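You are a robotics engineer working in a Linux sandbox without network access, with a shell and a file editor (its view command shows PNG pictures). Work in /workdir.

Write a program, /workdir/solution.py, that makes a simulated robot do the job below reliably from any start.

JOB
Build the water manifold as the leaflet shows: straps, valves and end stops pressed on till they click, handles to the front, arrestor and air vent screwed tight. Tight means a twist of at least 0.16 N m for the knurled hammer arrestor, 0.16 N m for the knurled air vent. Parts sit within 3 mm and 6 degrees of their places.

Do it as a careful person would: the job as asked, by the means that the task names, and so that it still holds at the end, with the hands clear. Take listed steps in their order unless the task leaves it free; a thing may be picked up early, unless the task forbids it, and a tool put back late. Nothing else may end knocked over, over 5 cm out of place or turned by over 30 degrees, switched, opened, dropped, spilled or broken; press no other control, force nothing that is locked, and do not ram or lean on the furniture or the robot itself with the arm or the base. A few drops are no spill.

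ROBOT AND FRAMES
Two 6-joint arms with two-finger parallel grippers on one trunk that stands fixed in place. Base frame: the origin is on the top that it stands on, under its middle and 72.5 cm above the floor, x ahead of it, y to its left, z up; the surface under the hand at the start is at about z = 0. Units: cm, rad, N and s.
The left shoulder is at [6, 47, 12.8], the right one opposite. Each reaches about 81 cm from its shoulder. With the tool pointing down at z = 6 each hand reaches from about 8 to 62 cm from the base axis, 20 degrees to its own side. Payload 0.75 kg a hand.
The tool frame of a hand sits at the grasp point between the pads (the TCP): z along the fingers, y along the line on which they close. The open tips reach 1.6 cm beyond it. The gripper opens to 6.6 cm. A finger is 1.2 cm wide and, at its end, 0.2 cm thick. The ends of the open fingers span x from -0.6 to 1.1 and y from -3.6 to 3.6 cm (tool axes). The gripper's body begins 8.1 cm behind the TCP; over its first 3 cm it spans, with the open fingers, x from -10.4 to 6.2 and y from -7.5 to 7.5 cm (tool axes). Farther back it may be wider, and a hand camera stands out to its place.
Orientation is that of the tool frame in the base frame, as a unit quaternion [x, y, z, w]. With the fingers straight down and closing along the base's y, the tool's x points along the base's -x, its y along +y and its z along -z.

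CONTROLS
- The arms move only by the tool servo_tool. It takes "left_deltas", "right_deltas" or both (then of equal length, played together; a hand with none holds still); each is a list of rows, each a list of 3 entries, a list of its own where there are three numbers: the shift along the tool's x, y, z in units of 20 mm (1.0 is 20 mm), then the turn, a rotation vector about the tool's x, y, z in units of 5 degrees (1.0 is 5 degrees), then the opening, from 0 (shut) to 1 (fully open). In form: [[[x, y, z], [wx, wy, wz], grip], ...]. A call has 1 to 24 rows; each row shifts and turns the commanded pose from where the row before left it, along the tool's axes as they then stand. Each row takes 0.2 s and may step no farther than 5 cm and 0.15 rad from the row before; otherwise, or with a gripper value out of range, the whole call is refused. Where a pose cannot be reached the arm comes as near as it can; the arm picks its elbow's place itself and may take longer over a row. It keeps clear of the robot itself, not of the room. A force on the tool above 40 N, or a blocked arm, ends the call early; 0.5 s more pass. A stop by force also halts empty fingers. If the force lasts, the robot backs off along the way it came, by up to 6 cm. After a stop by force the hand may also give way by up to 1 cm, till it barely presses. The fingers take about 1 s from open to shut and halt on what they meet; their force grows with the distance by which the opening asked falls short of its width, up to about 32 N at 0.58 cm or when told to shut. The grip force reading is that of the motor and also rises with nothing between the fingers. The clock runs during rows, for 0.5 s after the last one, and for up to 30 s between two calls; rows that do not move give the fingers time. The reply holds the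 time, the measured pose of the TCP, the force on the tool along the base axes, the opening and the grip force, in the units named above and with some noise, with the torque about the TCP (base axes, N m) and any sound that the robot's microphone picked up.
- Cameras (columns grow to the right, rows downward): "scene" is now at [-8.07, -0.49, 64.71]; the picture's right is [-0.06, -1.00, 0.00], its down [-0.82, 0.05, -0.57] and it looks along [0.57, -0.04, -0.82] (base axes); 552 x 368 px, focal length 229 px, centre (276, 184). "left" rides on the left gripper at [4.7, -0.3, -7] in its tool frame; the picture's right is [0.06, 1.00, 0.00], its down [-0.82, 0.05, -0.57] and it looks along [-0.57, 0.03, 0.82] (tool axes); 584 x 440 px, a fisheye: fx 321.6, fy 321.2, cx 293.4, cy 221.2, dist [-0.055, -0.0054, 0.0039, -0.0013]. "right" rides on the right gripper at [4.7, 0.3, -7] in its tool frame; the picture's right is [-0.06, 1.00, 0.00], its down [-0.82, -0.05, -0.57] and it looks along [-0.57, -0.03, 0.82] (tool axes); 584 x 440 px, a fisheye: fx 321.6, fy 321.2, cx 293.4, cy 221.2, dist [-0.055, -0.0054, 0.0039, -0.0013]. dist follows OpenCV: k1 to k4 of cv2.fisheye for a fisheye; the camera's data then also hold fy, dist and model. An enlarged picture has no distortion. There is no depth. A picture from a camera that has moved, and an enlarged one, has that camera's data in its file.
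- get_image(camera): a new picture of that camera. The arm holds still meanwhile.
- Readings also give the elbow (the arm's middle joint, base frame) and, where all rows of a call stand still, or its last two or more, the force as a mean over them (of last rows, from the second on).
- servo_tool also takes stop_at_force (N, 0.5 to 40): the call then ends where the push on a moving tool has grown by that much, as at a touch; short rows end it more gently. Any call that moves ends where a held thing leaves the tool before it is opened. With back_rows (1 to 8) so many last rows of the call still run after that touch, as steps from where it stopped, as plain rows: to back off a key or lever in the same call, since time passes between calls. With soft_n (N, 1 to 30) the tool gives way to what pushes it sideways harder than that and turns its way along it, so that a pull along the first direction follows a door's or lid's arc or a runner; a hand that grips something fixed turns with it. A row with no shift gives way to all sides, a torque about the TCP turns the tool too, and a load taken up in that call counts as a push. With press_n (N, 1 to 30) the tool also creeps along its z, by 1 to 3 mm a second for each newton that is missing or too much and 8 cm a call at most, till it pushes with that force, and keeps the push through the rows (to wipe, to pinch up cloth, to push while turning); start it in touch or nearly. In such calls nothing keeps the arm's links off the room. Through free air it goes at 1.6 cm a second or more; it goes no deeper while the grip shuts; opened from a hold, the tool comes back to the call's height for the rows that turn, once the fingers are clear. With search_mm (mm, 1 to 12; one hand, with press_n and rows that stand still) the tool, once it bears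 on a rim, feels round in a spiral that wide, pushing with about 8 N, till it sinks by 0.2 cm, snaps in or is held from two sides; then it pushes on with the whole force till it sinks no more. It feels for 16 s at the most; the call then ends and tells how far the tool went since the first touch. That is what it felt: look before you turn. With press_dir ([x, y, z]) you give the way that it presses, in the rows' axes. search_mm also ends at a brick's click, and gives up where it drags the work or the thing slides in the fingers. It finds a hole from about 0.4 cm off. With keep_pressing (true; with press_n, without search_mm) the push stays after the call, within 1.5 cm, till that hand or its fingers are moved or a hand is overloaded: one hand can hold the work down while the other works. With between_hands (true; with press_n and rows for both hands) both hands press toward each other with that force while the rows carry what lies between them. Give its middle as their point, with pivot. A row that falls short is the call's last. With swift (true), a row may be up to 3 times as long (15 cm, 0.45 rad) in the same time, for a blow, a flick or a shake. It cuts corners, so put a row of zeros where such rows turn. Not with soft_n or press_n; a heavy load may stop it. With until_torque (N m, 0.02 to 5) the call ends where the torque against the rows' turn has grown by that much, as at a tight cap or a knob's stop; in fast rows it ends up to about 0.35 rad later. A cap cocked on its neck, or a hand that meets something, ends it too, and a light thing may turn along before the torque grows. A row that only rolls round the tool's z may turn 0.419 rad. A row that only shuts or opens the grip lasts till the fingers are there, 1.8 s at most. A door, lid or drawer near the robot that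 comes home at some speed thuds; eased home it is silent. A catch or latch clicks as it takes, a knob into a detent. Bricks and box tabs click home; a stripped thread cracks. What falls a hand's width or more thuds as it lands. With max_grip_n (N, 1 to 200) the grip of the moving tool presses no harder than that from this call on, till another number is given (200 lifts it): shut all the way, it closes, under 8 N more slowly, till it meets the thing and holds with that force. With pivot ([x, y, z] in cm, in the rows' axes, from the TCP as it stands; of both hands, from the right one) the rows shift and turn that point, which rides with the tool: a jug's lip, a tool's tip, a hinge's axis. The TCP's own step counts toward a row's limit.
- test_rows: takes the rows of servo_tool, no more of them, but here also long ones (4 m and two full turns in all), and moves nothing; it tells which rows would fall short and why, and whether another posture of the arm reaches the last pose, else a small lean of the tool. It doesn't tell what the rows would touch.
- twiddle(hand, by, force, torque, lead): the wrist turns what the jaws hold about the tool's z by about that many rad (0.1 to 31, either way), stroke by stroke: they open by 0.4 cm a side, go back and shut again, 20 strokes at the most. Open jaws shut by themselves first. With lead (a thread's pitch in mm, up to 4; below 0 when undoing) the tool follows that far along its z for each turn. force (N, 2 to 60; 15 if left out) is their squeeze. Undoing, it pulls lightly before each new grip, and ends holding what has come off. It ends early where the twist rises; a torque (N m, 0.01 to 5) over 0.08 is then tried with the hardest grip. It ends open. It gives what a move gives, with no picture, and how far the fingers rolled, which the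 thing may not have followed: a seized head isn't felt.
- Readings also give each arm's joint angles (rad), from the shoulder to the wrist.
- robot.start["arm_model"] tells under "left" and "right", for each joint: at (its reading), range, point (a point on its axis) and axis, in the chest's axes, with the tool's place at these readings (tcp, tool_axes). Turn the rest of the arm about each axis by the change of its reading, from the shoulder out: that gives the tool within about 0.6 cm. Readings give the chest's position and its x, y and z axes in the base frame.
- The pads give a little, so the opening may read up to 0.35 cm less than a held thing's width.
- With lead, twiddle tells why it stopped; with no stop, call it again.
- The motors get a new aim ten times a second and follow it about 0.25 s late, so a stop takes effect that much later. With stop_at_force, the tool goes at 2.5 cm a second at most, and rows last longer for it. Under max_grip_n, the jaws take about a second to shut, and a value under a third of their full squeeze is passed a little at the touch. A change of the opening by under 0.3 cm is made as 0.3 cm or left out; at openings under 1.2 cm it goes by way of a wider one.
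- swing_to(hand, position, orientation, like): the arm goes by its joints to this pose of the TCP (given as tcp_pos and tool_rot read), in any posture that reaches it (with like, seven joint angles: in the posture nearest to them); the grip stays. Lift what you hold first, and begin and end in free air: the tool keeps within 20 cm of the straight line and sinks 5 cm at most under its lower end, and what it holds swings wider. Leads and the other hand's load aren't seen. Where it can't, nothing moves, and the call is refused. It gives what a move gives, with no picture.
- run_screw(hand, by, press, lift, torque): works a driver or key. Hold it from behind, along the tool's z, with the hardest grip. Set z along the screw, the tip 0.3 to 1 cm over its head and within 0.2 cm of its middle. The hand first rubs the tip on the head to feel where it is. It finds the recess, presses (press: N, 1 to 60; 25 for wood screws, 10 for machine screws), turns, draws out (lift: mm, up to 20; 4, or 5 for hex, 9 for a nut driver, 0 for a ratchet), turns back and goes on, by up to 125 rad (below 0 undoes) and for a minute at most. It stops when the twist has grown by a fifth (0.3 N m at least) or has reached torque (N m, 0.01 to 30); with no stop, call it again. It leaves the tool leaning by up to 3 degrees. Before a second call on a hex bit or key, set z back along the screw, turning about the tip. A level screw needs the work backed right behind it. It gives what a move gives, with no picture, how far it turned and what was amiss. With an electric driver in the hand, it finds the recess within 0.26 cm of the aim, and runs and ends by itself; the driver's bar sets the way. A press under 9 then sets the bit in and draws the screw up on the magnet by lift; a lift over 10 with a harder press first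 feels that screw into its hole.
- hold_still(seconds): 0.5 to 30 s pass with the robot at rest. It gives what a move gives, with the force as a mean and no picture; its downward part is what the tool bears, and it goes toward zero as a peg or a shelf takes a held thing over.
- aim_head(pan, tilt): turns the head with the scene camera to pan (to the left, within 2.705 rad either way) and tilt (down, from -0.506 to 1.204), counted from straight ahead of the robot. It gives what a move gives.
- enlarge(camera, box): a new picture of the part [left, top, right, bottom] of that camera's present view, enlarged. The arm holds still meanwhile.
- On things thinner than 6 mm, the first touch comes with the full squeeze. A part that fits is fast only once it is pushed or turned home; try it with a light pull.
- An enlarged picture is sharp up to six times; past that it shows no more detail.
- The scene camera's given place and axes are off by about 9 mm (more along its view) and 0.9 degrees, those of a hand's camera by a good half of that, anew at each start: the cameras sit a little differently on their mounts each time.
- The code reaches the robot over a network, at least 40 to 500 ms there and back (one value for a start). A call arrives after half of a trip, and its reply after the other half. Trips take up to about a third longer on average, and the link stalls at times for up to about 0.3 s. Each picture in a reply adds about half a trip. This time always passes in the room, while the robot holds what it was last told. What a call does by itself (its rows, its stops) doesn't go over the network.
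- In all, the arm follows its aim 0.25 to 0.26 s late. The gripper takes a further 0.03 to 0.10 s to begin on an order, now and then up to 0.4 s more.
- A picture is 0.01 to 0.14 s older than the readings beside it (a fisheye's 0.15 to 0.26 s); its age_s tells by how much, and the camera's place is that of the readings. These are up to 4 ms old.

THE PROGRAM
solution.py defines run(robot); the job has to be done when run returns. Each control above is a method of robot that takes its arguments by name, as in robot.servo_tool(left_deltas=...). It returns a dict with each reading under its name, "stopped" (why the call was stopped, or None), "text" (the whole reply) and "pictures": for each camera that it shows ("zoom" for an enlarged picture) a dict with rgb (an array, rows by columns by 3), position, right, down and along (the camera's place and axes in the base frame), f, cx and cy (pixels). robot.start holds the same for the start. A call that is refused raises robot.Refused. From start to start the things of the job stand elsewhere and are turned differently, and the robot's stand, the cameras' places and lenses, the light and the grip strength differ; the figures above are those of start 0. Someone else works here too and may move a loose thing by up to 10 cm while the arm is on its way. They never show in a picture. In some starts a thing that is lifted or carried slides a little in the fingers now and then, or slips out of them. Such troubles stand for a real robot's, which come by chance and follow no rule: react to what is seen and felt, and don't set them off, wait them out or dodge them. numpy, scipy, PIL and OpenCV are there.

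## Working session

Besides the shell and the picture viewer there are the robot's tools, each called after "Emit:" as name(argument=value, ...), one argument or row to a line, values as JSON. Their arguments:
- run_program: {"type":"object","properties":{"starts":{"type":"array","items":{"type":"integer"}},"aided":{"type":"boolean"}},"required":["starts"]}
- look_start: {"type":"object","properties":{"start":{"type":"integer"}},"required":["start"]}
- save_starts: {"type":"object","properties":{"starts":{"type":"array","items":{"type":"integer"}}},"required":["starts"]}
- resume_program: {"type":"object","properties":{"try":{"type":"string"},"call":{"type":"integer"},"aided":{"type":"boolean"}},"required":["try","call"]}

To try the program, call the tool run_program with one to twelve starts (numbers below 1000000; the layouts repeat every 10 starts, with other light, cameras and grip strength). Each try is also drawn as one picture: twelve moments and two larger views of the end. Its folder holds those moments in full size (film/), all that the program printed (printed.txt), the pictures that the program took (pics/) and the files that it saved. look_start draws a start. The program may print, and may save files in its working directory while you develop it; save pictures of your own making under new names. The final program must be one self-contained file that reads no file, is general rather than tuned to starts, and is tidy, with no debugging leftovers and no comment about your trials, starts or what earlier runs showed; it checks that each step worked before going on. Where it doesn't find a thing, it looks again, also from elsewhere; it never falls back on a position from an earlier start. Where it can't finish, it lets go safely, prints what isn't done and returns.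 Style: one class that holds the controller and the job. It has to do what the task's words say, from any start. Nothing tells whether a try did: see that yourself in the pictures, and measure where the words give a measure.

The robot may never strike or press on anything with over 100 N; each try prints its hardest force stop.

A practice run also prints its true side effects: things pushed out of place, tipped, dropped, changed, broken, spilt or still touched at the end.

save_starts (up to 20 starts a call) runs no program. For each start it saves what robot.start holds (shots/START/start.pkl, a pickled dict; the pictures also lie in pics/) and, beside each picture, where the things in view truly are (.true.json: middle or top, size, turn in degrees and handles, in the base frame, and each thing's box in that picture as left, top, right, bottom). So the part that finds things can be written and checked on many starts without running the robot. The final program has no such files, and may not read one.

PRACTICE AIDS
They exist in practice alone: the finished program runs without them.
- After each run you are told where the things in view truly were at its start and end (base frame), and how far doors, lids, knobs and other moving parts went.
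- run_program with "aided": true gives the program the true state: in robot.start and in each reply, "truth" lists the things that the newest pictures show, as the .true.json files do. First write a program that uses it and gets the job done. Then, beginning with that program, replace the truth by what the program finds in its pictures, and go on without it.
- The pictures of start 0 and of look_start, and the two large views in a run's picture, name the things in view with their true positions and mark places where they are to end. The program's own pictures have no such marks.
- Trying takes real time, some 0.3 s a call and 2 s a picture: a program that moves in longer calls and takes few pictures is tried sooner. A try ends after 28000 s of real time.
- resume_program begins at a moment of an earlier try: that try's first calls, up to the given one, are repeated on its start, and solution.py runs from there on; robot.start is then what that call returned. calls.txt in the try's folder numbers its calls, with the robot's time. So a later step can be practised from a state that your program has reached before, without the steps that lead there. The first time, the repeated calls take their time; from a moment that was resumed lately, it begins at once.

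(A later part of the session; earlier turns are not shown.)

```bash
cd /workdir && cat src/80_job*
```

```text
    # ------------------------------------------------------------ planning

    def trouble(self, tool):
        """How often something has gone wrong with a hand at about this pose."""
        return sum(np.linalg.norm(tool[:3, 3] - at[:3, 3]) < 7 and np.sum(tool[:3, :3] * at[:3, :3]) > 2.87
                   for at in self.mishaps)

    def grasps(self, part, starts, without=(), **limits):
        """Yields the ways in which a hand can take a part from some poses, in the order of the grasp's price."""
        how, around = Record(**{**vars(handling_of(part)), **limits}), self.obstacles(part, *without)
        options = sorted((0.12 * k + 0.3 * n + max(depth - 0.3, 0) + 1.5 * (hold[1] < how.holds[0][1]) + 1.5 * (gap < 1),
                          tilt, hold, depth, gap) for k, tilt in enumerate(how.tilts) for n, hold in enumerate(how.holds)
                         for depth in how.depths for gap in (1.8, 0.9) if abs(tilt) == 90 or not hold[3])
        for (price, tilt, (point, width, count, roll), depth, gap), start in itertools.product(options, starts):
            yaws = np.arange(count) * 2 * math.pi / count
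            if abs(start[2, 2]) < 0.5 and count > 2:
                yaws = heading(-start[2]) + np.radians([0, 180, 10, -10, 190, 170, 20, -20, 200, 160])
            for grasp in (grasp_pose(point, yaw, tilt * DEG, depth, roll) for yaw in yaws):
                room = clearance(hand_shape(grasp, width + 0.8) + hand_shape(grasp, width + gap), part.solid.skin, -99)
                handle_hidden, trouble = 'valve' in part.name and grasp[1, 0] > 0, self.trouble(start @ grasp)
                for arm in self.arms if room > 0.15 and trouble < 3 else ():
                    cost = price + 4 * max(0.4 - room, 0) + 0.8 * handle_hidden + trouble
                    cost += awkwardness(arm.chain, start @ grasp, width + gap - 0.4, around, 3.5)
                    if cost < np.inf:
                        yield Record(price=price, cost=cost, arm=arm, part=part, start=start, grasp=grasp,
                                     point=point, width=width, gap=gap)

    def any_grasps(self, part, without=(), tilts=ANY_TILT):
        """The same for a part that only has to be carried."""
        how = handling_of(part)
        return self.grasps(part, self.ways_up(part), without, tilts=tilts, depths={*how.depths, 1},
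                           holds=how.holds + how.spare)

    def accessible(self, part):
        """Whether a hand could move a part if the other loose ones were not there."""
        return any(self.any_grasps(part, self.loose(), ANY_TILT + SHUNT_TILT))

    def plan(self, part, grasps, goals, entry, bound=np.inf):
        """The best of the grasps, with the best of the goals to take the part to; None if there is no such move."""
        best, around, known = None, self.obstacles(part), {}
        for move in itertools.takewhile(lambda move: move.price < bound, grasps):
            for goal in goals if move.cost < bound else ():
                tool = goal @ move.grasp
                key = (move.arm, *np.round(tool[:3].ravel(), 2))
                if key not in known:
                    known[key] = awkwardness(move.arm.chain, tool, move.width + 0.8, around, entry + 2)
                    known[key] += self.trouble(tool)
                if move.cost + known[key] < bound:
                    bound = move.cost + known[key]
                    best = Record(**{**vars(move), 'cost': bound}, goal=goal)
        return best

    def plan_fitting(self, part, starts, place, bound=np.inf):
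        how = handling_of(part)
        return self.plan(part, self.grasps(part, starts), spun(part.solid, place, how.turns), how.entry, bound)

    def ways_up(self, part):
        """The poses that a part may be taken to have: a lying pipe can go in with either end."""
        at = located(part)
        return [at, at @ end_for_end(part.solid)] if handling_of(part).both_ends and not is_upright(part) else [at]

    def free_spots(self, part, ample=5):
        """Poses in which a part could stand on the table with room around it, the nearest first."""
        others = cKDTree(self.obstacles(part)[:, :2])
        facing, here = turned(Z, heading(located(self.board)[:3, 0])), middle_of(part)
        spots = []
        for x, y in itertools.product(range(14, 55, 3), range(-36, 37, 3)):
            at = pose((x, y, 0)) @ facing
            room = others.query(apply(at, part.solid.skin[::5])[:, :2])[0].min()
            if room > 2:
                spots.append((np.linalg.norm(at[:3, 3] - here) - 6 * min(room, ample), at))
        chosen = []
        for _, at in sorted(spots, key=lambda spot: spot[0]):
            if all(np.linalg.norm(at[:3, 3] - other[:3, 3]) > 8 for other in chosen):
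                chosen.append(at)
        return chosen

    def plan_detour(self, part, place=None, shun=None):
        """A move that stands a part on a free spot of the table: one from which it can go on to a place,
        or one far from a part to shun."""
        grasps = list(self.any_grasps(part))
        spots = [at for at in self.free_spots(part) if not shun or np.linalg.norm(at[:3, 3] - middle_of(shun)) > 16]
        for spot in spots[:12] if grasps else ():
            goals = spun(part.solid, spot, 24 if handling_of(part).slim else 2)
            while move := self.plan(part, grasps, goals, 1):
                if place is None or self.plan_fitting(part, [move.goal], place):
                    return move
                goals = [at for at in goals if at[:3, 0] @ move.goal[:3, 0] < 0.5 and handling_of(part).turns < 3]
        return None

    def plan_clearing(self, part):
        """A move that takes away a loose neighbour which may keep the hands from a part."""
        gaps = {other: np.linalg.norm(middle_of(other) - middle_of(part)) for other in self.loose() if other is not part}
        moves = (self.plan_detour(other, shun=part) for other in sorted(gaps, key=gaps.get) if gaps[other] < 15)
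        return next(filter(None, moves), None)

    def plan_laying(self, part, tilts, rests, after=UPRIGHT):
        """A move that lays a part down, in one of some resting poses, where a hand can stand it up
        (or stand it up as turned by `after`)."""
        grasps, depth = list(self.any_grasps(part, tilts=tilts)), max(1, *handling_of(part).depths)
        for extra, spot in itertools.product((0.9, 2.5), self.free_spots(part, 9) if grasps else ()):
            goals = [goal for rest in rests for goal in spun(part.solid, pose(spot[:3, 3]) @ rest, 12)
                     if any(move.cost < move.price + extra + 2 * (depth - 1)
                            for move in self.grasps(part, [goal @ after], tilts=(55, -50), depths=[depth]))]
            if move := self.plan(part, grasps, goals, 1):
                return move
        return None

    def plan_shunt(self, part):
        """A move that lays a part which is not upright where it can be stood up."""
        if is_upright(part):
            return None
        at = located(part)
        level = pose(rot=aligning(at[:3, 2], unit(at[:3, 2] * (1, 1, 0) + 1e-9)) @ at[:3, :3])
        level = pose(-apply(level, part.solid.bounds.mean(0)) * (1, 1, 0) - Z * lowest(part.solid, level)) @ level
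        return self.plan_laying(part, SHUNT_TILT, [level])

    def plan_stroke(self, part):
        """A long run of grasps through which a hand can turn a part clockwise, as upright as it can."""
        how, around = handling_of(part), self.obstacles(part)
        point, width, *_ = how.holds[0]
        for tilt in how.tilts:
            grasps, runs = [grasp_pose(point, -k * TWIST_STEP, tilt * DEG, 0) for k in range(45)], []
            for arm in self.arms:
                def possible(grasp):
                    tool = located(part) @ grasp
                    return (awkwardness(arm.chain, tool, width + 1, around, 0) < np.inf and
                            abs(inverse(arm.chain, tool)[5]) < 2.8)

                runs += [(list(run), arm) for fine, run in itertools.groupby(grasps, possible) if fine]
            run, arm = max(runs, key=lambda item: len(item[0]), default=([], None))
            if len(run) > 7:
                return Record(arm=arm, part=part, grasp=run[0], run=run[:-2], width=width, gap=1.4)
        raise Setback(f'there is no room to turn the {part.name}')

    def best_turn(self, arm, places, lift):
        """Of some places for its load, the one that a hand reaches best; or None."""
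        around = self.obstacles(arm.load)
        for margin in (0.15, -0.07):
            costs = [awkwardness(arm.chain, at @ inv(arm.load.local), arm.width + 0.8, around, lift, margin)
                     for at in places]
            if min(costs) < np.inf:
                return places[np.argmin(costs)]
        return None

    # ------------------------------------------------------------ handling

    def grasp(self, move):
        """Brings the hand to a part and shuts it on it."""
        arm, part = move.arm, move.part
        needed = [other for other in (part.parent, part) if other and not rides_on(other, self.board)] or [self.board]
        arm.grip, arm.span = min(move.width + move.gap, OPEN), move.width
        self.travel(arm, located(part) @ move.grasp @ pose(-Z * 5))
        self.look(arm, *needed)
        if self.sight_handle(arm, part):
            self.travel(arm, located(part) @ move.grasp @ pose(-Z * 5))
        self.glide(arm, located(part) @ move.grasp)
        self.look(arm, *needed, enough=0.3)
        self.shut_on(arm, part, move.grasp)

    def shut_on(self, arm, part, grasp):
        self.settle(arm, located(part) @ grasp, 0.12)
        self.set_grip(arm, 0)
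        if not -0.5 < arm.width - arm.span < 0.25:
            if not any(seat.fast and seat.part is part for seat in self.seats):
                self.refute(part)
            raise Setback(f'the grip missed the {part.name}')

    def pick(self, move):
        arm, part = move.arm, move.part
        if not np.allclose(move.start, located(part), atol=0.5):
            attach(self.belief, part, None, move.start, ON_TABLE * 0.3)
        try:
            self.grasp(move)
        except Setback:
            self.forget(part)
            raise
        tool, arm.origin = located(arm), located(part)
        held = inv(tool) @ located(part)
        centred = pose(-Y * apply(held, move.point)[1]) @ held
        attach(self.belief, part, arm, tool @ centred, (0.1, 0.05, 0.1, 0.012, 0.02, 0.02), tool)
        arm.load = part
        self.vacate(part)
        self.glide(arm, lifted(tool, 4))
        self.check_load(arm)
        self.look(arm)

    def check_load(self, arm):
        if arm.load and arm.width < arm.span - 0.7:
            name = arm.load.name
            self.refute(arm.load)
            raise Setback(f'the {name} has left the fingers')

    def lower(self, arm, place, entry, *needed):
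        """Brings the load straight over a place, which may ride on a part, and down to its entry."""
        part = arm.load

        def tool_at(height):
            return lifted(place(), height) @ inv(part.local)

        self.travel(arm, tool_at(entry + 3))
        self.check_load(arm)
        self.look(arm, *needed)
        self.glide(arm, tool_at(entry + 0.7))
        self.look(arm, *needed)
        foot = part.solid.bounds[::2] * (1, 1, 0)
        self.settle(arm, tool_at(entry + 0.45), 0.14 if 'bar' in part.name else 0.09, apply(part.local, foot))
        for height in np.arange(entry + 0.1, 0.2 if 'bar' in part.name else entry - 0.1, -0.3):
            self.follow(arm, [inverse(arm.chain, tool_at(height))])

    def height_over(self, arm, place):
        return (located(arm) @ arm.load.local)[2, 3] - place[2, 3]

    def release(self, arm):
        self.anchor(arm)
        self.set_grip(arm, max(arm.width, arm.span) + 1)

    def let_go(self, arm):
        self.release(arm)
        self.glide(arm, located(arm) @ pose(-Z * 5))

    def put_down(self, arm, *wished):
        """Sets the load on the table: where wished, or else on a free spot, or else where it was taken from."""
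        part = arm.load
        spots = (spun(part.solid, spot, 24 if handling_of(part).slim else 2) for spot in self.free_spots(part))
        options = (self.best_turn(arm, places, 3) for places in itertools.chain([wished] * len(wished), spots))
        place = next((at for at in options if at is not None), wished[0] if wished else arm.origin)
        self.lower(arm, lambda: place, 0.3)
        self.press(arm, 3, [arm.command] * 6)
        self.check_load(arm)
        attach(self.belief, part, None, pose((located(part) - place)[:3, 3] * (1, 1, 0)) @ place, ON_TABLE * 0.3)
        arm.load = None
        self.let_go(arm)
        self.look(arm, part)

    def carry(self, move, what):
        if move is None:
            raise Setback(f'no hand can get at the {what}')
        self.pick(move)
        self.put_down(move.arm, move.goal)

    # ------------------------------------------------------------ fitting the parts

    def loose(self):
        seated = [seat.part for seat in self.seats]
        return [part for part in self.parts if part not in seated and part.name.split()[-1] in HANDLING]

    def fetch(self, seat):
        """Takes a part for a seat into a hand. One that cannot go straight there is first set down elsewhere."""
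        for _ in range(5):
            parts, move = [part for part in self.loose() if part.name == seat.name], None
            if not parts:
                raise Setback(f'no {seat.name} is to be seen')
            for part in parts:
                bound = move.cost if move else np.inf
                move = self.plan_fitting(part, self.ways_up(part), place_of(seat), bound) or move
            if move:
                self.pick(move)
                return move.arm
            detours = itertools.chain((self.plan_detour(part, place_of(seat)) for part in parts),
                                      map(self.plan_shunt, parts), map(self.plan_clearing, parts))
            self.carry(next(filter(None, detours), None), seat.name)
        raise Setback(f'no hand can take the {seat.name} to its place')

    def turn_over(self, part):
        """A valve looks the same either way up but clicks only one way. Lays it down, to be stood on its other end."""
        swap = end_for_end(part.solid)
        if part.parent:
            self.carry(self.plan_detour(part), part.name)
        if not is_lying(part):
            move = self.plan_laying(part, (55, -50, 70, -45, 45), [ON_SIDE, ON_SIDE @ swap], swap)
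            self.carry(move or self.plan_laying(part, (55, -50, 70, -45, 45), [ON_HANDLE], swap), part.name)
        attach(self.belief, part, None, located(part) @ swap, ON_TABLE * 0.3)
        part.misses = 0

    def engage(self, arm, seat):
        """Sets the load onto its seat with a light push."""
        part, how, base = arm.load, handling_of(seat), seat.base.part
        for attempt in range(3):
            place = self.best_turn(arm, spun(part.solid, place_of(seat), how.turns), how.entry + 2)
            if place is None:
                break
            local = inv(located(base)) @ place
            self.lower(arm, lambda: located(base) @ local, how.entry, self.board)
            self.clicked = False
            self.press(arm, min(how.forces[0], 10), [arm.command] * 8, **({'search_mm': 4} if attempt else {}))
            self.check_load(arm)
            if self.height_over(arm, place_of(seat)) < (0.3 if 'bar' in part.name else how.entry - 0.35):
                seat.part, seat.at, arm.load = part, local, None
                attach(self.belief, part, base, lifted(place_of(seat), 0.55 * how.screwed), (0.03,) * 3 + (0.003,) * 3)
                return
            self.anchor(arm)
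            self.glide(arm, lifted(located(arm), 3))
        self.put_down(arm)
        raise Setback(f'the {part.name} did not go on')

    def press_home(self, arm, seat):
        """Presses a part down, harder and harder until it clicks."""
        how = handling_of(seat)
        self.anchor(arm)
        for force in how.forces:
            if not self.clicked:
                self.push(arm, force)
        seat.fast = self.clicked and how.clicks
        seat.part.misses = 0 if seat.fast else seat.part.misses + ('valve' in seat.name)

    def screw_home(self, seat):
        """Runs a part down its thread stroke by stroke, following it with a light push, and tightens it.
        Returns the arm."""
        part, move = seat.part, self.plan_stroke(seat.part)
        arm = move.arm
        self.grasp(move)
        for _ in range(int(32 / TWIST_STEP / len(move.run)) + 1):
            way = [inverse(arm.chain, located(part) @ grasp) for grasp in move.run]
            commands = self.steering(arm, way[:1] + way)[0]
            self.send(arm, commands[:2])
            stopped = self.press(arm, 4, commands[2:], until_torque=0.2)
            if np.linalg.norm((inv(located(part)) @ located(arm))[:2, 3]) > 0.6:
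                raise Setback(f'the fingers have slid off the {part.name}')
            steps = np.linalg.norm(way - true_angles(arm, arm.q), axis=1).argmin()
            part.local = lifted(part.local, -np.clip((part.local - seat.at)[2, 3], 0, 0.029 * TWIST_STEP * steps))
            seat.fast = (stopped or arm.twist > 0.2) and self.tighten(arm)
            if seat.fast:
                break
            self.release(arm)
            self.follow(arm, way[steps::-1])
            loosen(self.belief, part, (0.02, 0.02, 0.1, 0, 0, 0))
            self.look(arm, self.board)
            self.shut_on(arm, part, move.grasp)
        return arm

    def tighten(self, arm):
        """Turns on in small steps until the wrist bears the full twist; its own friction adds about 0.08 N m."""
        for _ in range(10):
            if arm.q[5] > 2.9 or self.send(arm, [arm.command @ turned(self.downward(arm), 0.07)] * 3):
                break
            if arm.twist > TIGHT + 0.08:
                return True
        return arm.twist > TIGHT

    def misfit(self, seat):
        """How far any corner of a part is from where it belongs."""
        corners = seat.part.solid.bounds
        return np.linalg.norm(apply(located(seat.part), corners) - apply(place_of(seat), corners), axis=1).max()

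    def take_again(self, seat):
        """Grips a part that sits on its seat and turns it the way that it should stand. Returns the arm."""
        part = seat.part
        move = self.plan(part, self.grasps(part, [located(part)]), [place_of(seat)], 0)
        if move is None:
            raise Setback(f'no hand can get at the {seat.name}')
        self.grasp(move)
        self.clicked = seat.fast
        upright = lifted(place_of(seat), (located(part) - place_of(seat))[2, 3])
        self.settle(move.arm, upright @ move.grasp, 0.06, apply(inv(move.grasp), part.solid.bounds))
        part.local = inv(located(part.parent)) @ upright
        return move.arm

    def fill(self, seat):
        """Fits a part into a seat, or takes it up where an earlier attempt ended, and checks it."""
        for part in [part for part in self.parts if part.misses > 1]:
            self.turn_over(part)
        arm = None
        if seat.part is None:
            arm = next((arm for arm in self.arms if arm.load), None) or self.fetch(seat)
            self.engage(arm, seat)
        if handling_of(seat).screwed:
            if arm:
                self.let_go(arm)
            arm = self.screw_home(seat)
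        else:
            arm = arm or self.take_again(seat)
            self.press_home(arm, seat)
        self.let_go(arm)
        self.check_seat(arm, seat)
        seat.done = True

    def check_seat(self, arm, seat):
        part, how = seat.part, handling_of(seat)
        size = np.ptp(part.solid.bounds, axis=0).max()
        loosen(self.belief, part, (0.06, 0.06, 0.3, 0.1 / size, 0.3 / size, 0.07 * ('valve' in part.name)), located(part))
        self.look(arm, self.board)
        if part.seen > 12 and part.fit < 0.35 and not seat.fast:
            self.refute(part)
            raise Setback(f'the {seat.name} has not stayed in its place')
        if not seat.fast and (how.clicks or how.screwed or self.misfit(seat) > 0.28):
            if 'bar' in seat.name:
                self.vacate(part)
                loosen(self.belief, part, (0.3, 0.3, 0.4, 0.05, 0.03, 0.02), located(part))
            raise Setback(f'the {seat.name} is not home')
        self.sight_handle(arm, part)
        if 'valve' in seat.name and abs(offset(part.local, seat.at)[5]) > 3 * DEG and seat.turnings < 2:
            seat.turnings += 1
            raise Setback(f'the handle of the {seat.name} is not to the front')

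    def recover(self, seat, anew):
        """Takes the hands out of the way and has a new look at everything. To begin anew, the load is set down."""
        for arm in self.arms:
            if not arm.parked:
                with contextlib.suppress(Setback):
                    self.check_load(arm)
                if arm.load or arm.grip:
                    self.anchor(arm)
                else:
                    self.release(arm)
                self.park(arm)
        self.survey()
        for arm in self.arms:
            if arm.load and (anew or arm.load.name != seat.name or arm.load.misses):
                self.put_down(arm)
        self.confirm()
        for name in dict.fromkeys(['board', seat.name]):
            self.hunt(name)

    def attempt(self, seat):
        """Tries a step once; after a setback, only when all has been looked at anew."""
        seat.tries += 1
        try:
            if seat.tries > 1 or self.stale:
                self.recover(seat, seat.tries > 2)
            if seat is self.next_seat():
                if not self.board:
                    raise Setback('the board is not to be seen')
                self.fill(seat)
        except Setback as setback:
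            print(f'{seat.name}: {setback}')
            self.mishaps += [located(arm) for arm in self.arms if not arm.parked]

    def prepare(self):
        for arm in self.arms:
            self.anchor(arm)
            self.park(arm)
        self.call('aim_head', pan=0, tilt=1.05)
        self.survey()
        for arm in self.arms:
            self.calibrate(arm)
        self.confirm()
        for name in self.missing():
            if name != 'leaflet':
                self.hunt(name)

    def wind_up(self):
        for arm in self.arms:
            try:
                self.anchor(arm)
                if arm.load:
                    self.put_down(arm)
                elif not arm.grip:
                    self.set_grip(arm, arm.width + 1)
                self.park(arm)
            except Setback as setback:
                print(f'{arm.side} hand: {setback}')

    def build(self):
        try:
            self.prepare()
        except Setback as setback:
            print(f'looking around: {setback}')
        while (seat := self.next_seat()) and seat.tries < 10:
            self.attempt(seat)
        self.wind_up()
        undone = [seat.name for seat in self.seats if not seat.done]
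        print('Not done: ' + ', '.join(undone) if undone else 'The manifold is built.')


def run(robot):
    ManifoldBuilder(robot).build()
```

```bash
cd /workdir && cat src/60_control* src/70_sense*
```

```text
# ---------------------------------------------------------------- the controller and the job

ON_TABLE = np.array([1, 1, 0.02, 0.004, 0.004, 0.15])
LEANING = np.array([0.3, 0.3, 0.3, 0.05, 0.05, 0.05])
WIDE = (100, 0, 484, 330)  # the part of a hand camera's picture that is enlarged
TIGHT = 0.3  # N m, well over what is asked
TWIST_STEP = 0.28  # rad a row in screwing
STIFFNESS = np.array([90, 240, 270, 70, 70, 70]) * 100  # N cm a radian by which each joint lags


class Setback(Exception):
    """A step did not go as planned and has to be taken anew."""


class ManifoldBuilder:
    def __init__(self, robot):
        self.robot = robot
        self.belief = Record(cov=np.zeros((0, 0)), bodies=[])
        self.parts, self.seats, self.refuted, self.mishaps = [], leaflet_seats(), [], []
        self.clicked, self.stale, self.edges = False, False, None
        self.arms = [self.new_arm(side, robot.start) for side in ('left', 'right')]
        self.fixtures = [(MAST, pose())] + [(PEDESTAL, pose(arm.chain.shoulder * (1, 1, 0))) for arm in self.arms]
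        self.head = add_body(self.belief, np.zeros(6), local=pose())
        self.scene = add_body(self.belief, [0.5, 0.5, 0.9] + [0.012] * 3, name='scene', parent=self.head, local=pose(),
                              tint=None, gain=1)
        self.take_in(robot.start)

    def new_arm(self, side, start):
        chain = make_chain(start['arm_model'][side], np.array(start['chest position']))
        q = np.array(start[f'{side}_joint angles'])[JOINTS] * chain.sign
        arm = add_body(self.belief, ARM_DOUBT, side=side, nominal=chain, chain=chain, q=q,
                       error=np.zeros(len(ARM_DOUBT)), play=np.zeros((2, 6)), grip=OPEN, command=None, parked=False,
                       load=None, span=0, origin=None)
        mount = inv(forward(chain, q)[0]) @ camera_pose(start['pictures'][side])
        arm.camera = add_body(self.belief, [0.35] * 3 + [0.006] * 3, name=side, parent=arm, local=mount,
                              tint=None, gain=1)
        arm.fingers = [add_body(self.belief, [], name='finger', parent=arm, local=pose(), solid=shape)
                       for shape in FINGERS.values()]
        return arm

    # ------------------------------------------------------------ moving

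    def call(self, control, **arguments):
        try:
            reply = getattr(self.robot, control)(**arguments)
        except self.robot.Refused as refusal:
            raise Setback(f'{control} was refused: {refusal}') from refusal
        if 't' in reply:
            self.take_in(reply)
        self.listen(str(reply.get('heard')))
        return reply

    def listen(self, heard):
        """A part snaps when it gets home and pops when it comes loose again; that one is next to the working hand."""
        if 'pop' in heard and (fast := [seat for seat in self.seats if seat.fast and handling_of(seat).clicks]):
            hands = np.array([located(arm)[:3, 3] for arm in self.arms])
            seat = min(fast, key=lambda seat: np.linalg.norm(hands - middle_of(seat.part), axis=1).min())
            seat.fast = seat.done = self.clicked = False
        self.clicked |= any(sound in heard.split('pop')[-1] for sound in ('snap', 'click'))

    def take_in(self, reading):
        for arm in self.arms:
            q = np.array(reading[f'{arm.side}_joint angles'])[JOINTS] * arm.nominal.sign
            rates = jacobian(arm.nominal, q)[:3]
            finer = reading[f'{arm.side}_tcp_pos'] - forward(arm.nominal, q)[0][:3, 3]
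            arm_moved(self.belief, arm, q + rates.T @ np.linalg.solve(rates @ rates.T + 100 * np.eye(3), finer))
            arm.width = reading[f'{arm.side}_width']
            arm.twist = -forward(arm.nominal, q)[0][:3, 2] @ reading[f'{arm.side}_ft_torque']
            for finger, side in zip(arm.fingers, FINGERS):
                finger.local = pose(Y * side * arm.width / 2)

    def lead(self, arm, q, direction):
        """How far the command must lead each joint, against weight and friction, to move it in a direction."""
        load = leverage(arm.chain, q) * (0, 1, 1, 0, 0, 0)
        friction = np.maximum(0.005 + np.abs(load) * (0, 0.006, 0.003, 0, 0, 0) + arm.play[1], 0.002)
        return arm.play[0] - 0.011 * load + direction * friction

    def anchor(self, arm):
        """Commands the hand to stay where it is, which ends a push and makes the commanded pose known again."""
        here, home = arm.q + self.lead(arm, arm.q, 0), inverse(arm.nominal, parking(arm.nominal))
        for share in (0, 0.004, 0.015, 0.04, 0.1):
            aim = here + share * (home - here)
            arm.command = forward(arm.nominal, aim)[0]
            with contextlib.suppress(Setback):
                self.call('swing_to', hand=arm.side, position=arm.command[:3, 3].tolist(),
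                          orientation=Rotation.from_matrix(arm.command[:3, :3]).as_quat().tolist(),
                          like=np.insert(aim * arm.chain.sign, 2, 0).tolist())
                return
        raise Setback(f'the {arm.side} arm is stuck')

    def send(self, arm, commands, **options):
        """Plays commanded poses as rows. Returns whether they were stopped."""
        rows = []
        for command in commands:
            step = offset(inv(arm.command) @ command, pose())
            most = 0.4 if np.abs(step[:5]).max() < 1e-9 else 0.145
            count = int(max(np.linalg.norm(step[:3]) / 4.5, np.linalg.norm(step[3:]) / most)) + 1
            for k in range(count):
                shift = exp_rot(-step[3:] * k / count) @ step[:3] / count
                rows.append([(shift / 2).round(7).tolist(), (step[3:] / count / (5 * DEG)).round(7).tolist(),
                             arm.grip / OPEN])
            arm.command = command
        arm.parked = False
        for first in range(0, len(rows), 24):
            reply = self.call('servo_tool', **{f'{arm.side}_deltas': rows[first:first + 24]}, **options)
            if reply['stopped'] or 'out of reach' in reply['text']:
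                self.anchor(arm)
                return True
        return False

    def steering(self, arm, postures):
        """The commands that take the arm through true postures, allowing for the play of its joints.
        Also returns the readings to be expected at the end, and which way each joint goes last."""
        if any(q is None for q in postures):
            raise Setback('out of reach')
        at, commands = arm.q, []
        for q in postures:
            q = angles_as_read(arm, q)
            direction = np.sign(q - at) * (np.abs(q - at) > 0.0007)
            at = np.where(direction, q, at)
            commands.append(forward(arm.nominal, at + self.lead(arm, at, direction))[0])
        return commands, at, direction

    def follow(self, arm, postures):
        """Takes the arm through true postures in free air, and learns the play of its joints from how it ends."""
        commands, expected, direction = self.steering(arm, postures)
        if self.send(arm, commands + commands[-1:]):
            raise Setback('the arm was stopped on its way')
        missed = np.clip(expected - arm.q, -0.02, 0.02) * np.abs(direction)
        arm.play += [0.65 * missed, 0.3 * missed * direction]

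    def settle(self, arm, tool, within, points=(0, 0, 0)):
        """Corrects the arm until points that ride on the tool are where that pose would put them, above all sideways."""
        for attempt in range(9):
            error = (apply(located(arm), points) - apply(tool, points)) * (1, 1, 0.4)
            if np.linalg.norm(error, axis=-1).max() < (within * (1 + attempt / 8) if attempt < 7 else 0.35):
                return
            self.follow(arm, [inverse(arm.chain, tool)])
        raise Setback('the hand does not get to its place')

    def glide(self, arm, tool):
        """Moves the hand along a straight line, as far as it reaches."""
        start = located(arm)
        way = offset(tool, start)
        postures = [inverse(arm.chain, nudged(start, way * k)) for k in np.linspace(0, 1, 5)]
        postures = list(itertools.takewhile(lambda q: q is not None, postures))
        if len(postures) < 3:
            raise Setback('out of reach')
        self.follow(arm, paced(arm.chain, postures, 1.5))

    def obstacles(self, *without):
        things = [(part.solid, located(part)) for part in self.parts if part not in without]
        return np.asfortranarray(np.concatenate([apply(at, shape.skin) for shape, at in things + self.fixtures]))

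    def travel(self, arm, tool):
        """Takes the hand to a pose, as high over the things on the table as need be. The other one makes way."""
        for other in self.arms:
            if other is not arm and not other.parked and other.command is not None:
                self.park(other)
        self.swing(arm, tool)

    def swing(self, arm, tool):
        start, goal = true_angles(arm, arm.q), inverse(arm.chain, tool)
        if goal is None:
            raise Setback('out of reach')
        points, best = self.obstacles(arm.load), (-np.inf, None)
        width = arm.width if arm.load else max(arm.width, arm.grip)
        ends = [room_at(arm.chain, q, width, points, arm.load) for q in (start, goal)]
        for height in (0, 3, 6, 10, 15, 21):
            way = paced(arm.chain, [start, raised(arm.chain, start, height), raised(arm.chain, goal, height), goal], 1.5)
            steps = np.arange(len(way))
            needed = np.minimum(1.9, np.minimum(ends[0] + 0.25 * steps, ends[1] + 0.25 * steps[::-1]) - 0.3)
            spare = min(room_at(arm.chain, q, width, points, arm.load) - need for q, need in zip(way, needed))
            best = max(best, (spare, way), key=lambda item: item[0])
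            if spare >= 0:
                break
        self.follow(arm, paced(arm.chain, [start, *best[1]], 3.5))

    def park(self, arm):
        if not arm.parked:
            self.swing(arm, parking(arm.chain))
            arm.parked = True

    def set_grip(self, arm, width):
        arm.grip = min(width, OPEN)
        self.send(arm, [arm.command] * (3 if width else 4))

    def downward(self, arm):
        """Straight down, in the axes of a tool."""
        return located(arm)[:3, :3].T @ -Z

    def press(self, arm, force, commands, **options):
        """Plays commands while the hand creeps down till it bears on something. Returns whether they were stopped.
        The commanded pose is then unknown until the arm is anchored."""
        return self.send(arm, commands, press_n=force, press_dir=self.downward(arm).tolist(), **options)

    def push(self, arm, force):
        """Commands each joint so far ahead that together their springs push straight down, and not sideways."""
        bend = -force * jacobian(arm.chain, true_angles(arm, arm.q))[2] / STIFFNESS
        goal = arm.q + bend + self.lead(arm, arm.q, np.clip(bend / 0.01, -1, 1))
        ramp = np.linspace(inverse(arm.nominal, arm.command, arm.q), goal, 6)[[1, 2, 3, 4, 5, 5, 5]]
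        self.send(arm, forward(arm.nominal, ramp)[0])


    # ------------------------------------------------------------ looking

    def picture(self, camera, box=None):
        if box is None:
            return self.call('get_image', camera=camera)['pictures'][camera]
        return self.call('enlarge', camera=camera, box=[int(v) for v in box])['pictures']['zoom']

    def hand_view(self, arm):
        return balanced(make_view(self.picture(arm.side, WIDE), located(arm.camera)), arm.camera)

    def panorama(self):
        """A sharp view of the whole work area from the head."""
        whole = self.picture('scene')
        self.head.local = camera_pose(whole)
        corners = project(make_view(whole, self.head.local), [(-6, 40, 0), (-6, -40, 0), (58, 45, 10), (58, -45, 10)])
        low, high = np.maximum(corners.min(0), 0), np.minimum(corners.max(0), whole['rgb'].shape[1::-1])
        spans = [((a, (a + b) / 2 + 2), ((a + b) / 2 - 2, b)) for a, b in zip(low, high)]
        tiles = [self.picture('scene', (xs[0], ys[0], xs[1], ys[1])) for xs, ys in itertools.product(*spans)]
        return balanced(make_view(mosaic(whole, tiles), located(self.scene)), self.scene)

    def hiding(self, camera):
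        """The parts of the robot that may stand in a camera's way."""
        return self.fixtures + [item for arm in self.arms if arm.camera is not camera
                                for item in arm_shape(arm.chain, true_angles(arm, arm.q), arm.width)]

    def shown(self, camera):
        return self.parts + (camera.parent.fingers if camera.parent.chain else [])

    def canvas(self, view, without=()):
        return make_canvas(view, view.robot + [(part.solid, located(part)) for part in self.parts if part not in without])

    def match(self, view, camera, rough=(), guess=0):
        """Brings the belief into line with a view; notes for each part how much shows and how well it matched."""
        shown = self.shown(camera)
        wanted = [body for body in shown if body.name != 'leaflet' or camera is self.scene]
        counts, shares = register(self.belief, view, camera, shown, self.hiding(camera), wanted, rough, guess)
        for body, count, share in zip(shown, counts, shares):
            body.seen, body.fit = count, share
            if camera is not self.scene and count > 12 and share > 0.4:
                body.confirmed = True
        view.pose = located(camera)
        view.robot = self.hiding(camera) + [(body.solid, located(body)) for body in shown if body not in self.parts]

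    def family(self, part):
        return [other for other in self.parts if rides_on(other, part)]

    def agreement(self, part=None):
        """How well a part with all that it bears, or else all parts, matched the last view; 1 if too little showed."""
        family = self.family(part) if part else self.parts
        seen = sum(other.seen for other in family)
        return sum(other.seen * other.fit for other in family) / seen if seen > 12 else 1.0

    def orient(self, view, arm):
        """Matches a view of a hand's camera that may be far from where it is read, from several first guesses."""
        before, best = memo(self.belief), (-1, None)
        guesses = np.zeros((12, len(self.belief.cov)))
        guesses[1:, arm.slot] = np.random.default_rng(0).multivariate_normal(0 * ARM_DOUBT, before[0][arm.slot, arm.slot], 11)
        for guess in guesses:
            recall(self.belief, before)
            self.match(view, arm.camera, [arm.fingers, self.parts], guess)
            best = max(best, (self.agreement() % 1, memo(self.belief)), key=lambda item: item[0])
            if best[0] > 0.56:
                break
        recall(self.belief, best[1])

    def unsettle(self, part, shift):
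        """Allows for a part having slid by about so much, in the fingers or on what it stands on."""
        if part.parent in self.arms:
            loosen(self.belief, part, (shift, 0.02, shift, 0.005, shift / 4, 0.01), located(part.parent))
        else:
            size = np.ptp(part.solid.bounds, axis=0).max()
            loosen(self.belief, part, (shift, shift, 0.01, 0.002, 0.002, 2 * shift / size))

    def match_widely(self, view, camera, needed):
        """Matches a view; needed parts that fit it badly are also sought farther off."""
        before = memo(self.belief)
        self.match(view, camera)
        for part in needed:
            score, after = self.agreement(part), memo(self.belief)
            if score < 0.9:
                recall(self.belief, before)
                self.unsettle(part, 0.8)
                self.match(view, camera, [self.family(part)])
                if not score + 0.08 < self.agreement(part) < 1:
                    recall(self.belief, after)

    def look(self, arm, *needed, enough=0.42):
        """Matches a new picture of a hand's camera. It is a setback if the needed parts are not found in it,
        or the load on its way to them."""
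        view = self.hand_view(arm)
        needed = [part for part in (arm.load, *needed) if part]
        for part in needed:
            self.unsettle(part, 0.15 if part is arm.load else 0.04)
        before = memo(self.belief)
        bars = {part: middle_of(part) for part in needed if 'bar' in part.name and part is not arm.load}
        self.match_widely(view, arm.camera, needed)
        for part in needed if needed != [arm.load] else ():
            least = 0.3 if part is arm.load else enough
            if part is self.board:
                least *= min(sum(other.seen for other in self.family(part)) / 150, 1)
            if self.agreement(part) < least:
                recall(self.belief, before)
                if part not in (arm.load, self.board):
                    self.refute(part)
                raise Setback(f'the {part.name} is not where it was thought to be')
        if any(np.linalg.norm(middle_of(bar) - expected) > 0.7 for bar, expected in bars.items()):
            raise Setback('a bar has been moved, and its stubs could be mistaken for one another')
        self.stale |= any(part.seen > 25 and part.fit < 0.2 for part in self.loose())

    def sight_handle(self, arm, part):
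        """Has a look from above at a standing valve if it is not clear which way its handle points.
        Returns whether the hand has moved for that."""
        doubt = math.sqrt(self.belief.cov[part.slot, part.slot][5, 5])
        if 'valve' in part.name and not is_lying(part) and doubt > 1.3 * DEG:
            for tool in self.viewpoints(arm, middle_of(part), heading(located(part)[:3, 1]), 22):
                self.travel(arm, tool)
                self.look(arm, self.board if rides_on(part, self.board) else part)
                return True
        return False

    # ------------------------------------------------------------ finding the parts

    @property
    def board(self):
        return self.seats[0].part

    def next_seat(self):
        return next((seat for seat in self.seats if not seat.done), None)

    def missing(self):
        stock = Counter([seat.name for seat in self.seats] + ['rack', 'leaflet'])
        return list((stock - Counter(part.name for part in self.parts)).elements())

    def add_part(self, name, at, parent, doubt):
        part = add_body(self.belief, np.zeros(6), name=name, solid=KINDS[name].solid, local=at, seen=0, fit=0,
                        confirmed=False, misses=0)
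        attach(self.belief, part, parent, at, doubt)
        self.parts.append(part)
        return part

    def vacate(self, part):
        for seat in self.seats:
            if seat.part is part:
                seat.part, seat.fast, seat.done = None, False, False

    def forget(self, part):
        for other in self.family(part):
            self.parts.remove(other)
            self.vacate(other)
        for arm in self.arms:
            if arm.load is part:
                arm.load = None

    def refute(self, part):
        self.refuted.append(middle_of(part))
        self.forget(part)

    def is_refuted(self, name, at):
        return any(np.linalg.norm(apply(at, KINDS[name].solid.bounds.mean(0)) - spot) < 1.2 for spot in self.refuted)

    def seek(self, view, camera):
        """Searches a view for the parts that are missing, the large ones first."""
        self.seek_kinds(view, camera, ['board'])
        self.seek_kinds(view, camera, ['blue bar', 'red bar', 'rack'])
        self.seek_in_rack(view, camera)
        self.seek_kinds(view, camera, ['leaflet'])
        self.seek_kinds(view, camera, HANDLING)
        self.seek_on_seat(view, camera)

    def seek_kinds(self, view, camera, kinds):
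        """Searches the table for missing parts of some kinds."""
        def possible(points):
            x, (far, wide) = points[..., 0], (100, 30) if 'leaflet' in kinds else (66, 52)
            allowed = (x > -12) & (x < far) & (np.abs(points[..., 1]) < wide)
            return allowed * np.where((x > self.edges[0]) & (x < self.edges[1]), 1, 0.4)

        names = [name for name in self.missing() if name in kinds or name.split()[-1] in kinds]
        if self.refuted and camera is not self.scene:  # one view can't tell how a fallen part lies
            names = [name for name in names if name.split()[-1] not in HANDLING]
        if not names:
            return
        standing = [(part.solid, located(part)) for part in self.parts if part.name not in ('board', 'leaflet')]
        for name, at in search([self.canvas(view)], names, possible, standing):
            if camera is not self.scene or not self.is_refuted(name, at):
                part = self.add_part(name, at, None, ON_TABLE * (0.5 if kinds is HANDLING else 1.5))
                if name == 'board':
                    self.seats[0].part, self.seats[0].done = part, True
        self.match(view, camera)

    def seek_around(self, views, spot):
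        """Searches views of a spot from several sides for missing parts, however they lie."""
        names = [name for name in self.missing() if name.split()[-1] in HANDLING]
        standing = [(part.solid, located(part)) for part in self.loose() if handling_of(part).slim]
        for name, at in search([self.canvas(view) for view in views], names,
                               lambda points: np.linalg.norm((points - spot)[..., :2], axis=-1) < 17, standing):
            flat = any(np.allclose(at[2], rest[2]) for rest, _ in KINDS[name].rests)
            self.add_part(name, at, None, ON_TABLE * 0.3 if flat else LEANING).confirmed = True

    def seek_on_seat(self, view, camera):
        """Tells whether a missing part has landed on the seat that it was meant for."""
        seat = self.next_seat()
        if seat and seat.base and seat.base.part and not seat.part and seat.name in self.missing() and 'bar' not in seat.name:
            canvases, shape = [self.canvas(view)], KINDS[seat.name].solid
            tried = [lifted(at, height) for at in spun(shape, place_of(seat), 12 if 'valve' in seat.name else 1)
                     for height in (0.2, 1)]
            at, sure = appraise(canvases, shape, max(tried, key=lambda at: gain_of(canvases, shape, at)))
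            if sure > SURE and gain_of(canvases, shape, at) > 1.5:
                seat.part = self.add_part(seat.name, at, seat.base.part, (0.1, 0.1, 0.4, 0.02, 0.02, 0.1))
                self.match(view, camera)

    def seek_in_rack(self, view, camera):
        """Tells in which holes of the rack the missing pipes stand."""
        names = {name for name in self.missing() if 'pipe' in name}
        for rack in [part for part in self.parts if part.name == 'rack' and names]:
            canvas = self.canvas(view)
            options = [(gain_of([canvas], KINDS[name].solid, at), name, at)
                       for name in names for at in located(rack) @ HOLES if not self.is_refuted(name, at)]
            for gain, name, at in sorted(options, key=lambda option: -option[0]):
                pipes = [(pipe.solid, located(pipe)) for pipe in self.family(rack) if pipe is not rack]
                if gain > 0.5 and name in self.missing() and not overlaps(KINDS[name].solid, at, pipes):
                    self.add_part(name, at, rack, (0.05, 0.05, 0.02, 0.01, 0.01, 0))
            self.match(view, camera)

    def refind_board(self, view):
        """Finds the board, with all that is on it, near where it stood."""
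        board, family = self.board, self.family(self.board)
        world = compose([(part.solid, inv(located(board)) @ located(part)) for part in family])
        whole = kind(make_solid(world.blocks, world.cones, world.material[:-1]), WOOD,
                     (turned(Z, heading(located(board)[:3, 0]) - 45 * DEG), 90))
        canvas = self.canvas(view, family)
        at = proposals(canvas, whole, project(canvas, middle_of(board)).astype(int), 0)
        if at:
            attach(self.belief, board, None, at[0], ON_TABLE)
            self.match(view, self.scene)

    def drop_absent(self, least):
        """Gives up the loose parts that matched the last view badly."""
        fast = [seat.part for seat in self.seats if seat.done] + [arm.load for arm in self.arms]
        for part in list(self.parts):
            if part in self.parts and part not in fast and self.agreement(part) < least:
                self.forget(part)

    def survey(self):
        """Checks with the head's camera that all is where it is thought to be, and searches for what is not."""
        view = self.panorama()
        self.match_widely(view, self.scene, [self.board] if self.board else [])
        if not self.parts:
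            self.edges = table_top(view)
        if self.board and self.agreement(self.board) < 0.35:
            self.refind_board(view)
        self.drop_absent(0.33)
        self.seek(view, self.scene)
        self.stale = False

    def inspect(self, arm, tool, opening=OPEN):
        """Looks over the table from a pose of a hand, for parts that have gone and for those that are missing.
        Returns the view if it could be made out."""
        arm.grip = opening
        self.travel(arm, tool)
        view = self.hand_view(arm)
        self.orient(view, arm)
        if self.agreement() < 0.45:
            return None
        self.drop_absent(0.3)
        self.seek(view, arm.camera)
        return view

    def viewpoints(self, arm, target, bearing, distance=33):
        """Yields tool poses from which a hand's camera looks down at a point, the nearest to a bearing first."""
        points = self.obstacles()
        for turn, slant in itertools.product((0, 45, -45, 90, -90, 135, -135, 180), (15, 30)):
            camera = pose(target) @ turned(Z, bearing + turn * DEG) @ turned(Y, -slant * DEG) @ pose(Z * distance)
            tool = camera @ pose(rot=np.c_[Y, X, -Z]) @ inv(arm.camera.local)
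            q = inverse(arm.chain, tool)
            if ease(arm.chain, q) > 0.1 and room_at(arm.chain, q, OPEN, points) > 1.9:
                yield tool

    def outlooks(self, spot, bearing=0):
        """An empty hand, and the poses from which it is to look at a spot: one, or three once things have strayed."""
        ways = [(arm, [] if arm.load else list(self.viewpoints(arm, spot, bearing)))
                for arm in self.arms[::1 if spot[1] > 0 else -1]]
        arm, options = max(ways, key=lambda way: min(len(way[1]), 3))
        tools = options[:1]
        while self.refuted and len(tools) < min(len(options), 3):
            tools.append(max(options, key=lambda tool: min(np.linalg.norm((tool - other)[:3, 3]) for other in tools)))
        return arm, tools

    def examine(self, spot, arm, tools):
        views = list(filter(None, [self.inspect(arm, tool) for tool in tools]))
        if self.refuted and views:
            self.seek_around(views, spot)

    def confirm(self):
        """Looks from nearby at the loose parts that only the head's camera has seen."""
        for part in self.loose():
            if part in self.parts and not part.confirmed:
                arm, tools = self.outlooks(middle_of(part))
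                if tools and self.refuted and not part.parent:
                    self.refute(part)
                self.examine(middle_of(part), arm, tools)
                if part in self.parts and not part.confirmed and (tools and part.seen > 12 or not self.accessible(part)):
                    self.refute(part)

    def hunt(self, name):
        """Looks for a missing part with the hands' cameras, all over the table and from two sides."""
        last = self.refuted[-1] if self.refuted else np.array([10, 0, 0])
        spots = [np.array([x, y, 0.0]) for x in (10, 28, 46) for y in (-32, -11, 11, 32)]
        spots.sort(key=lambda spot: np.linalg.norm(spot - last))
        for bearing, spot in itertools.product([0] if self.refuted else (0, math.pi), [last * (1, 1, 0)] + spots):
            if name in self.missing():
                self.examine(spot, *self.outlooks(spot, bearing))

    def calibrate(self, arm):
        """Lets a hand's camera see the table from two places, which shows how the arm's readings are off."""
        side = math.copysign(1, arm.chain.shoulder[1])
        self.inspect(arm, pose((22, side * 14, 23)) @ turned(Z, -side * 50 * DEG) @ DOWN)
        self.inspect(arm, pose((24, side * 26, 18)) @ turned(Z, -side * 20 * DEG) @ turned(Y, -20 * DEG) @ DOWN, 3.6)
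```

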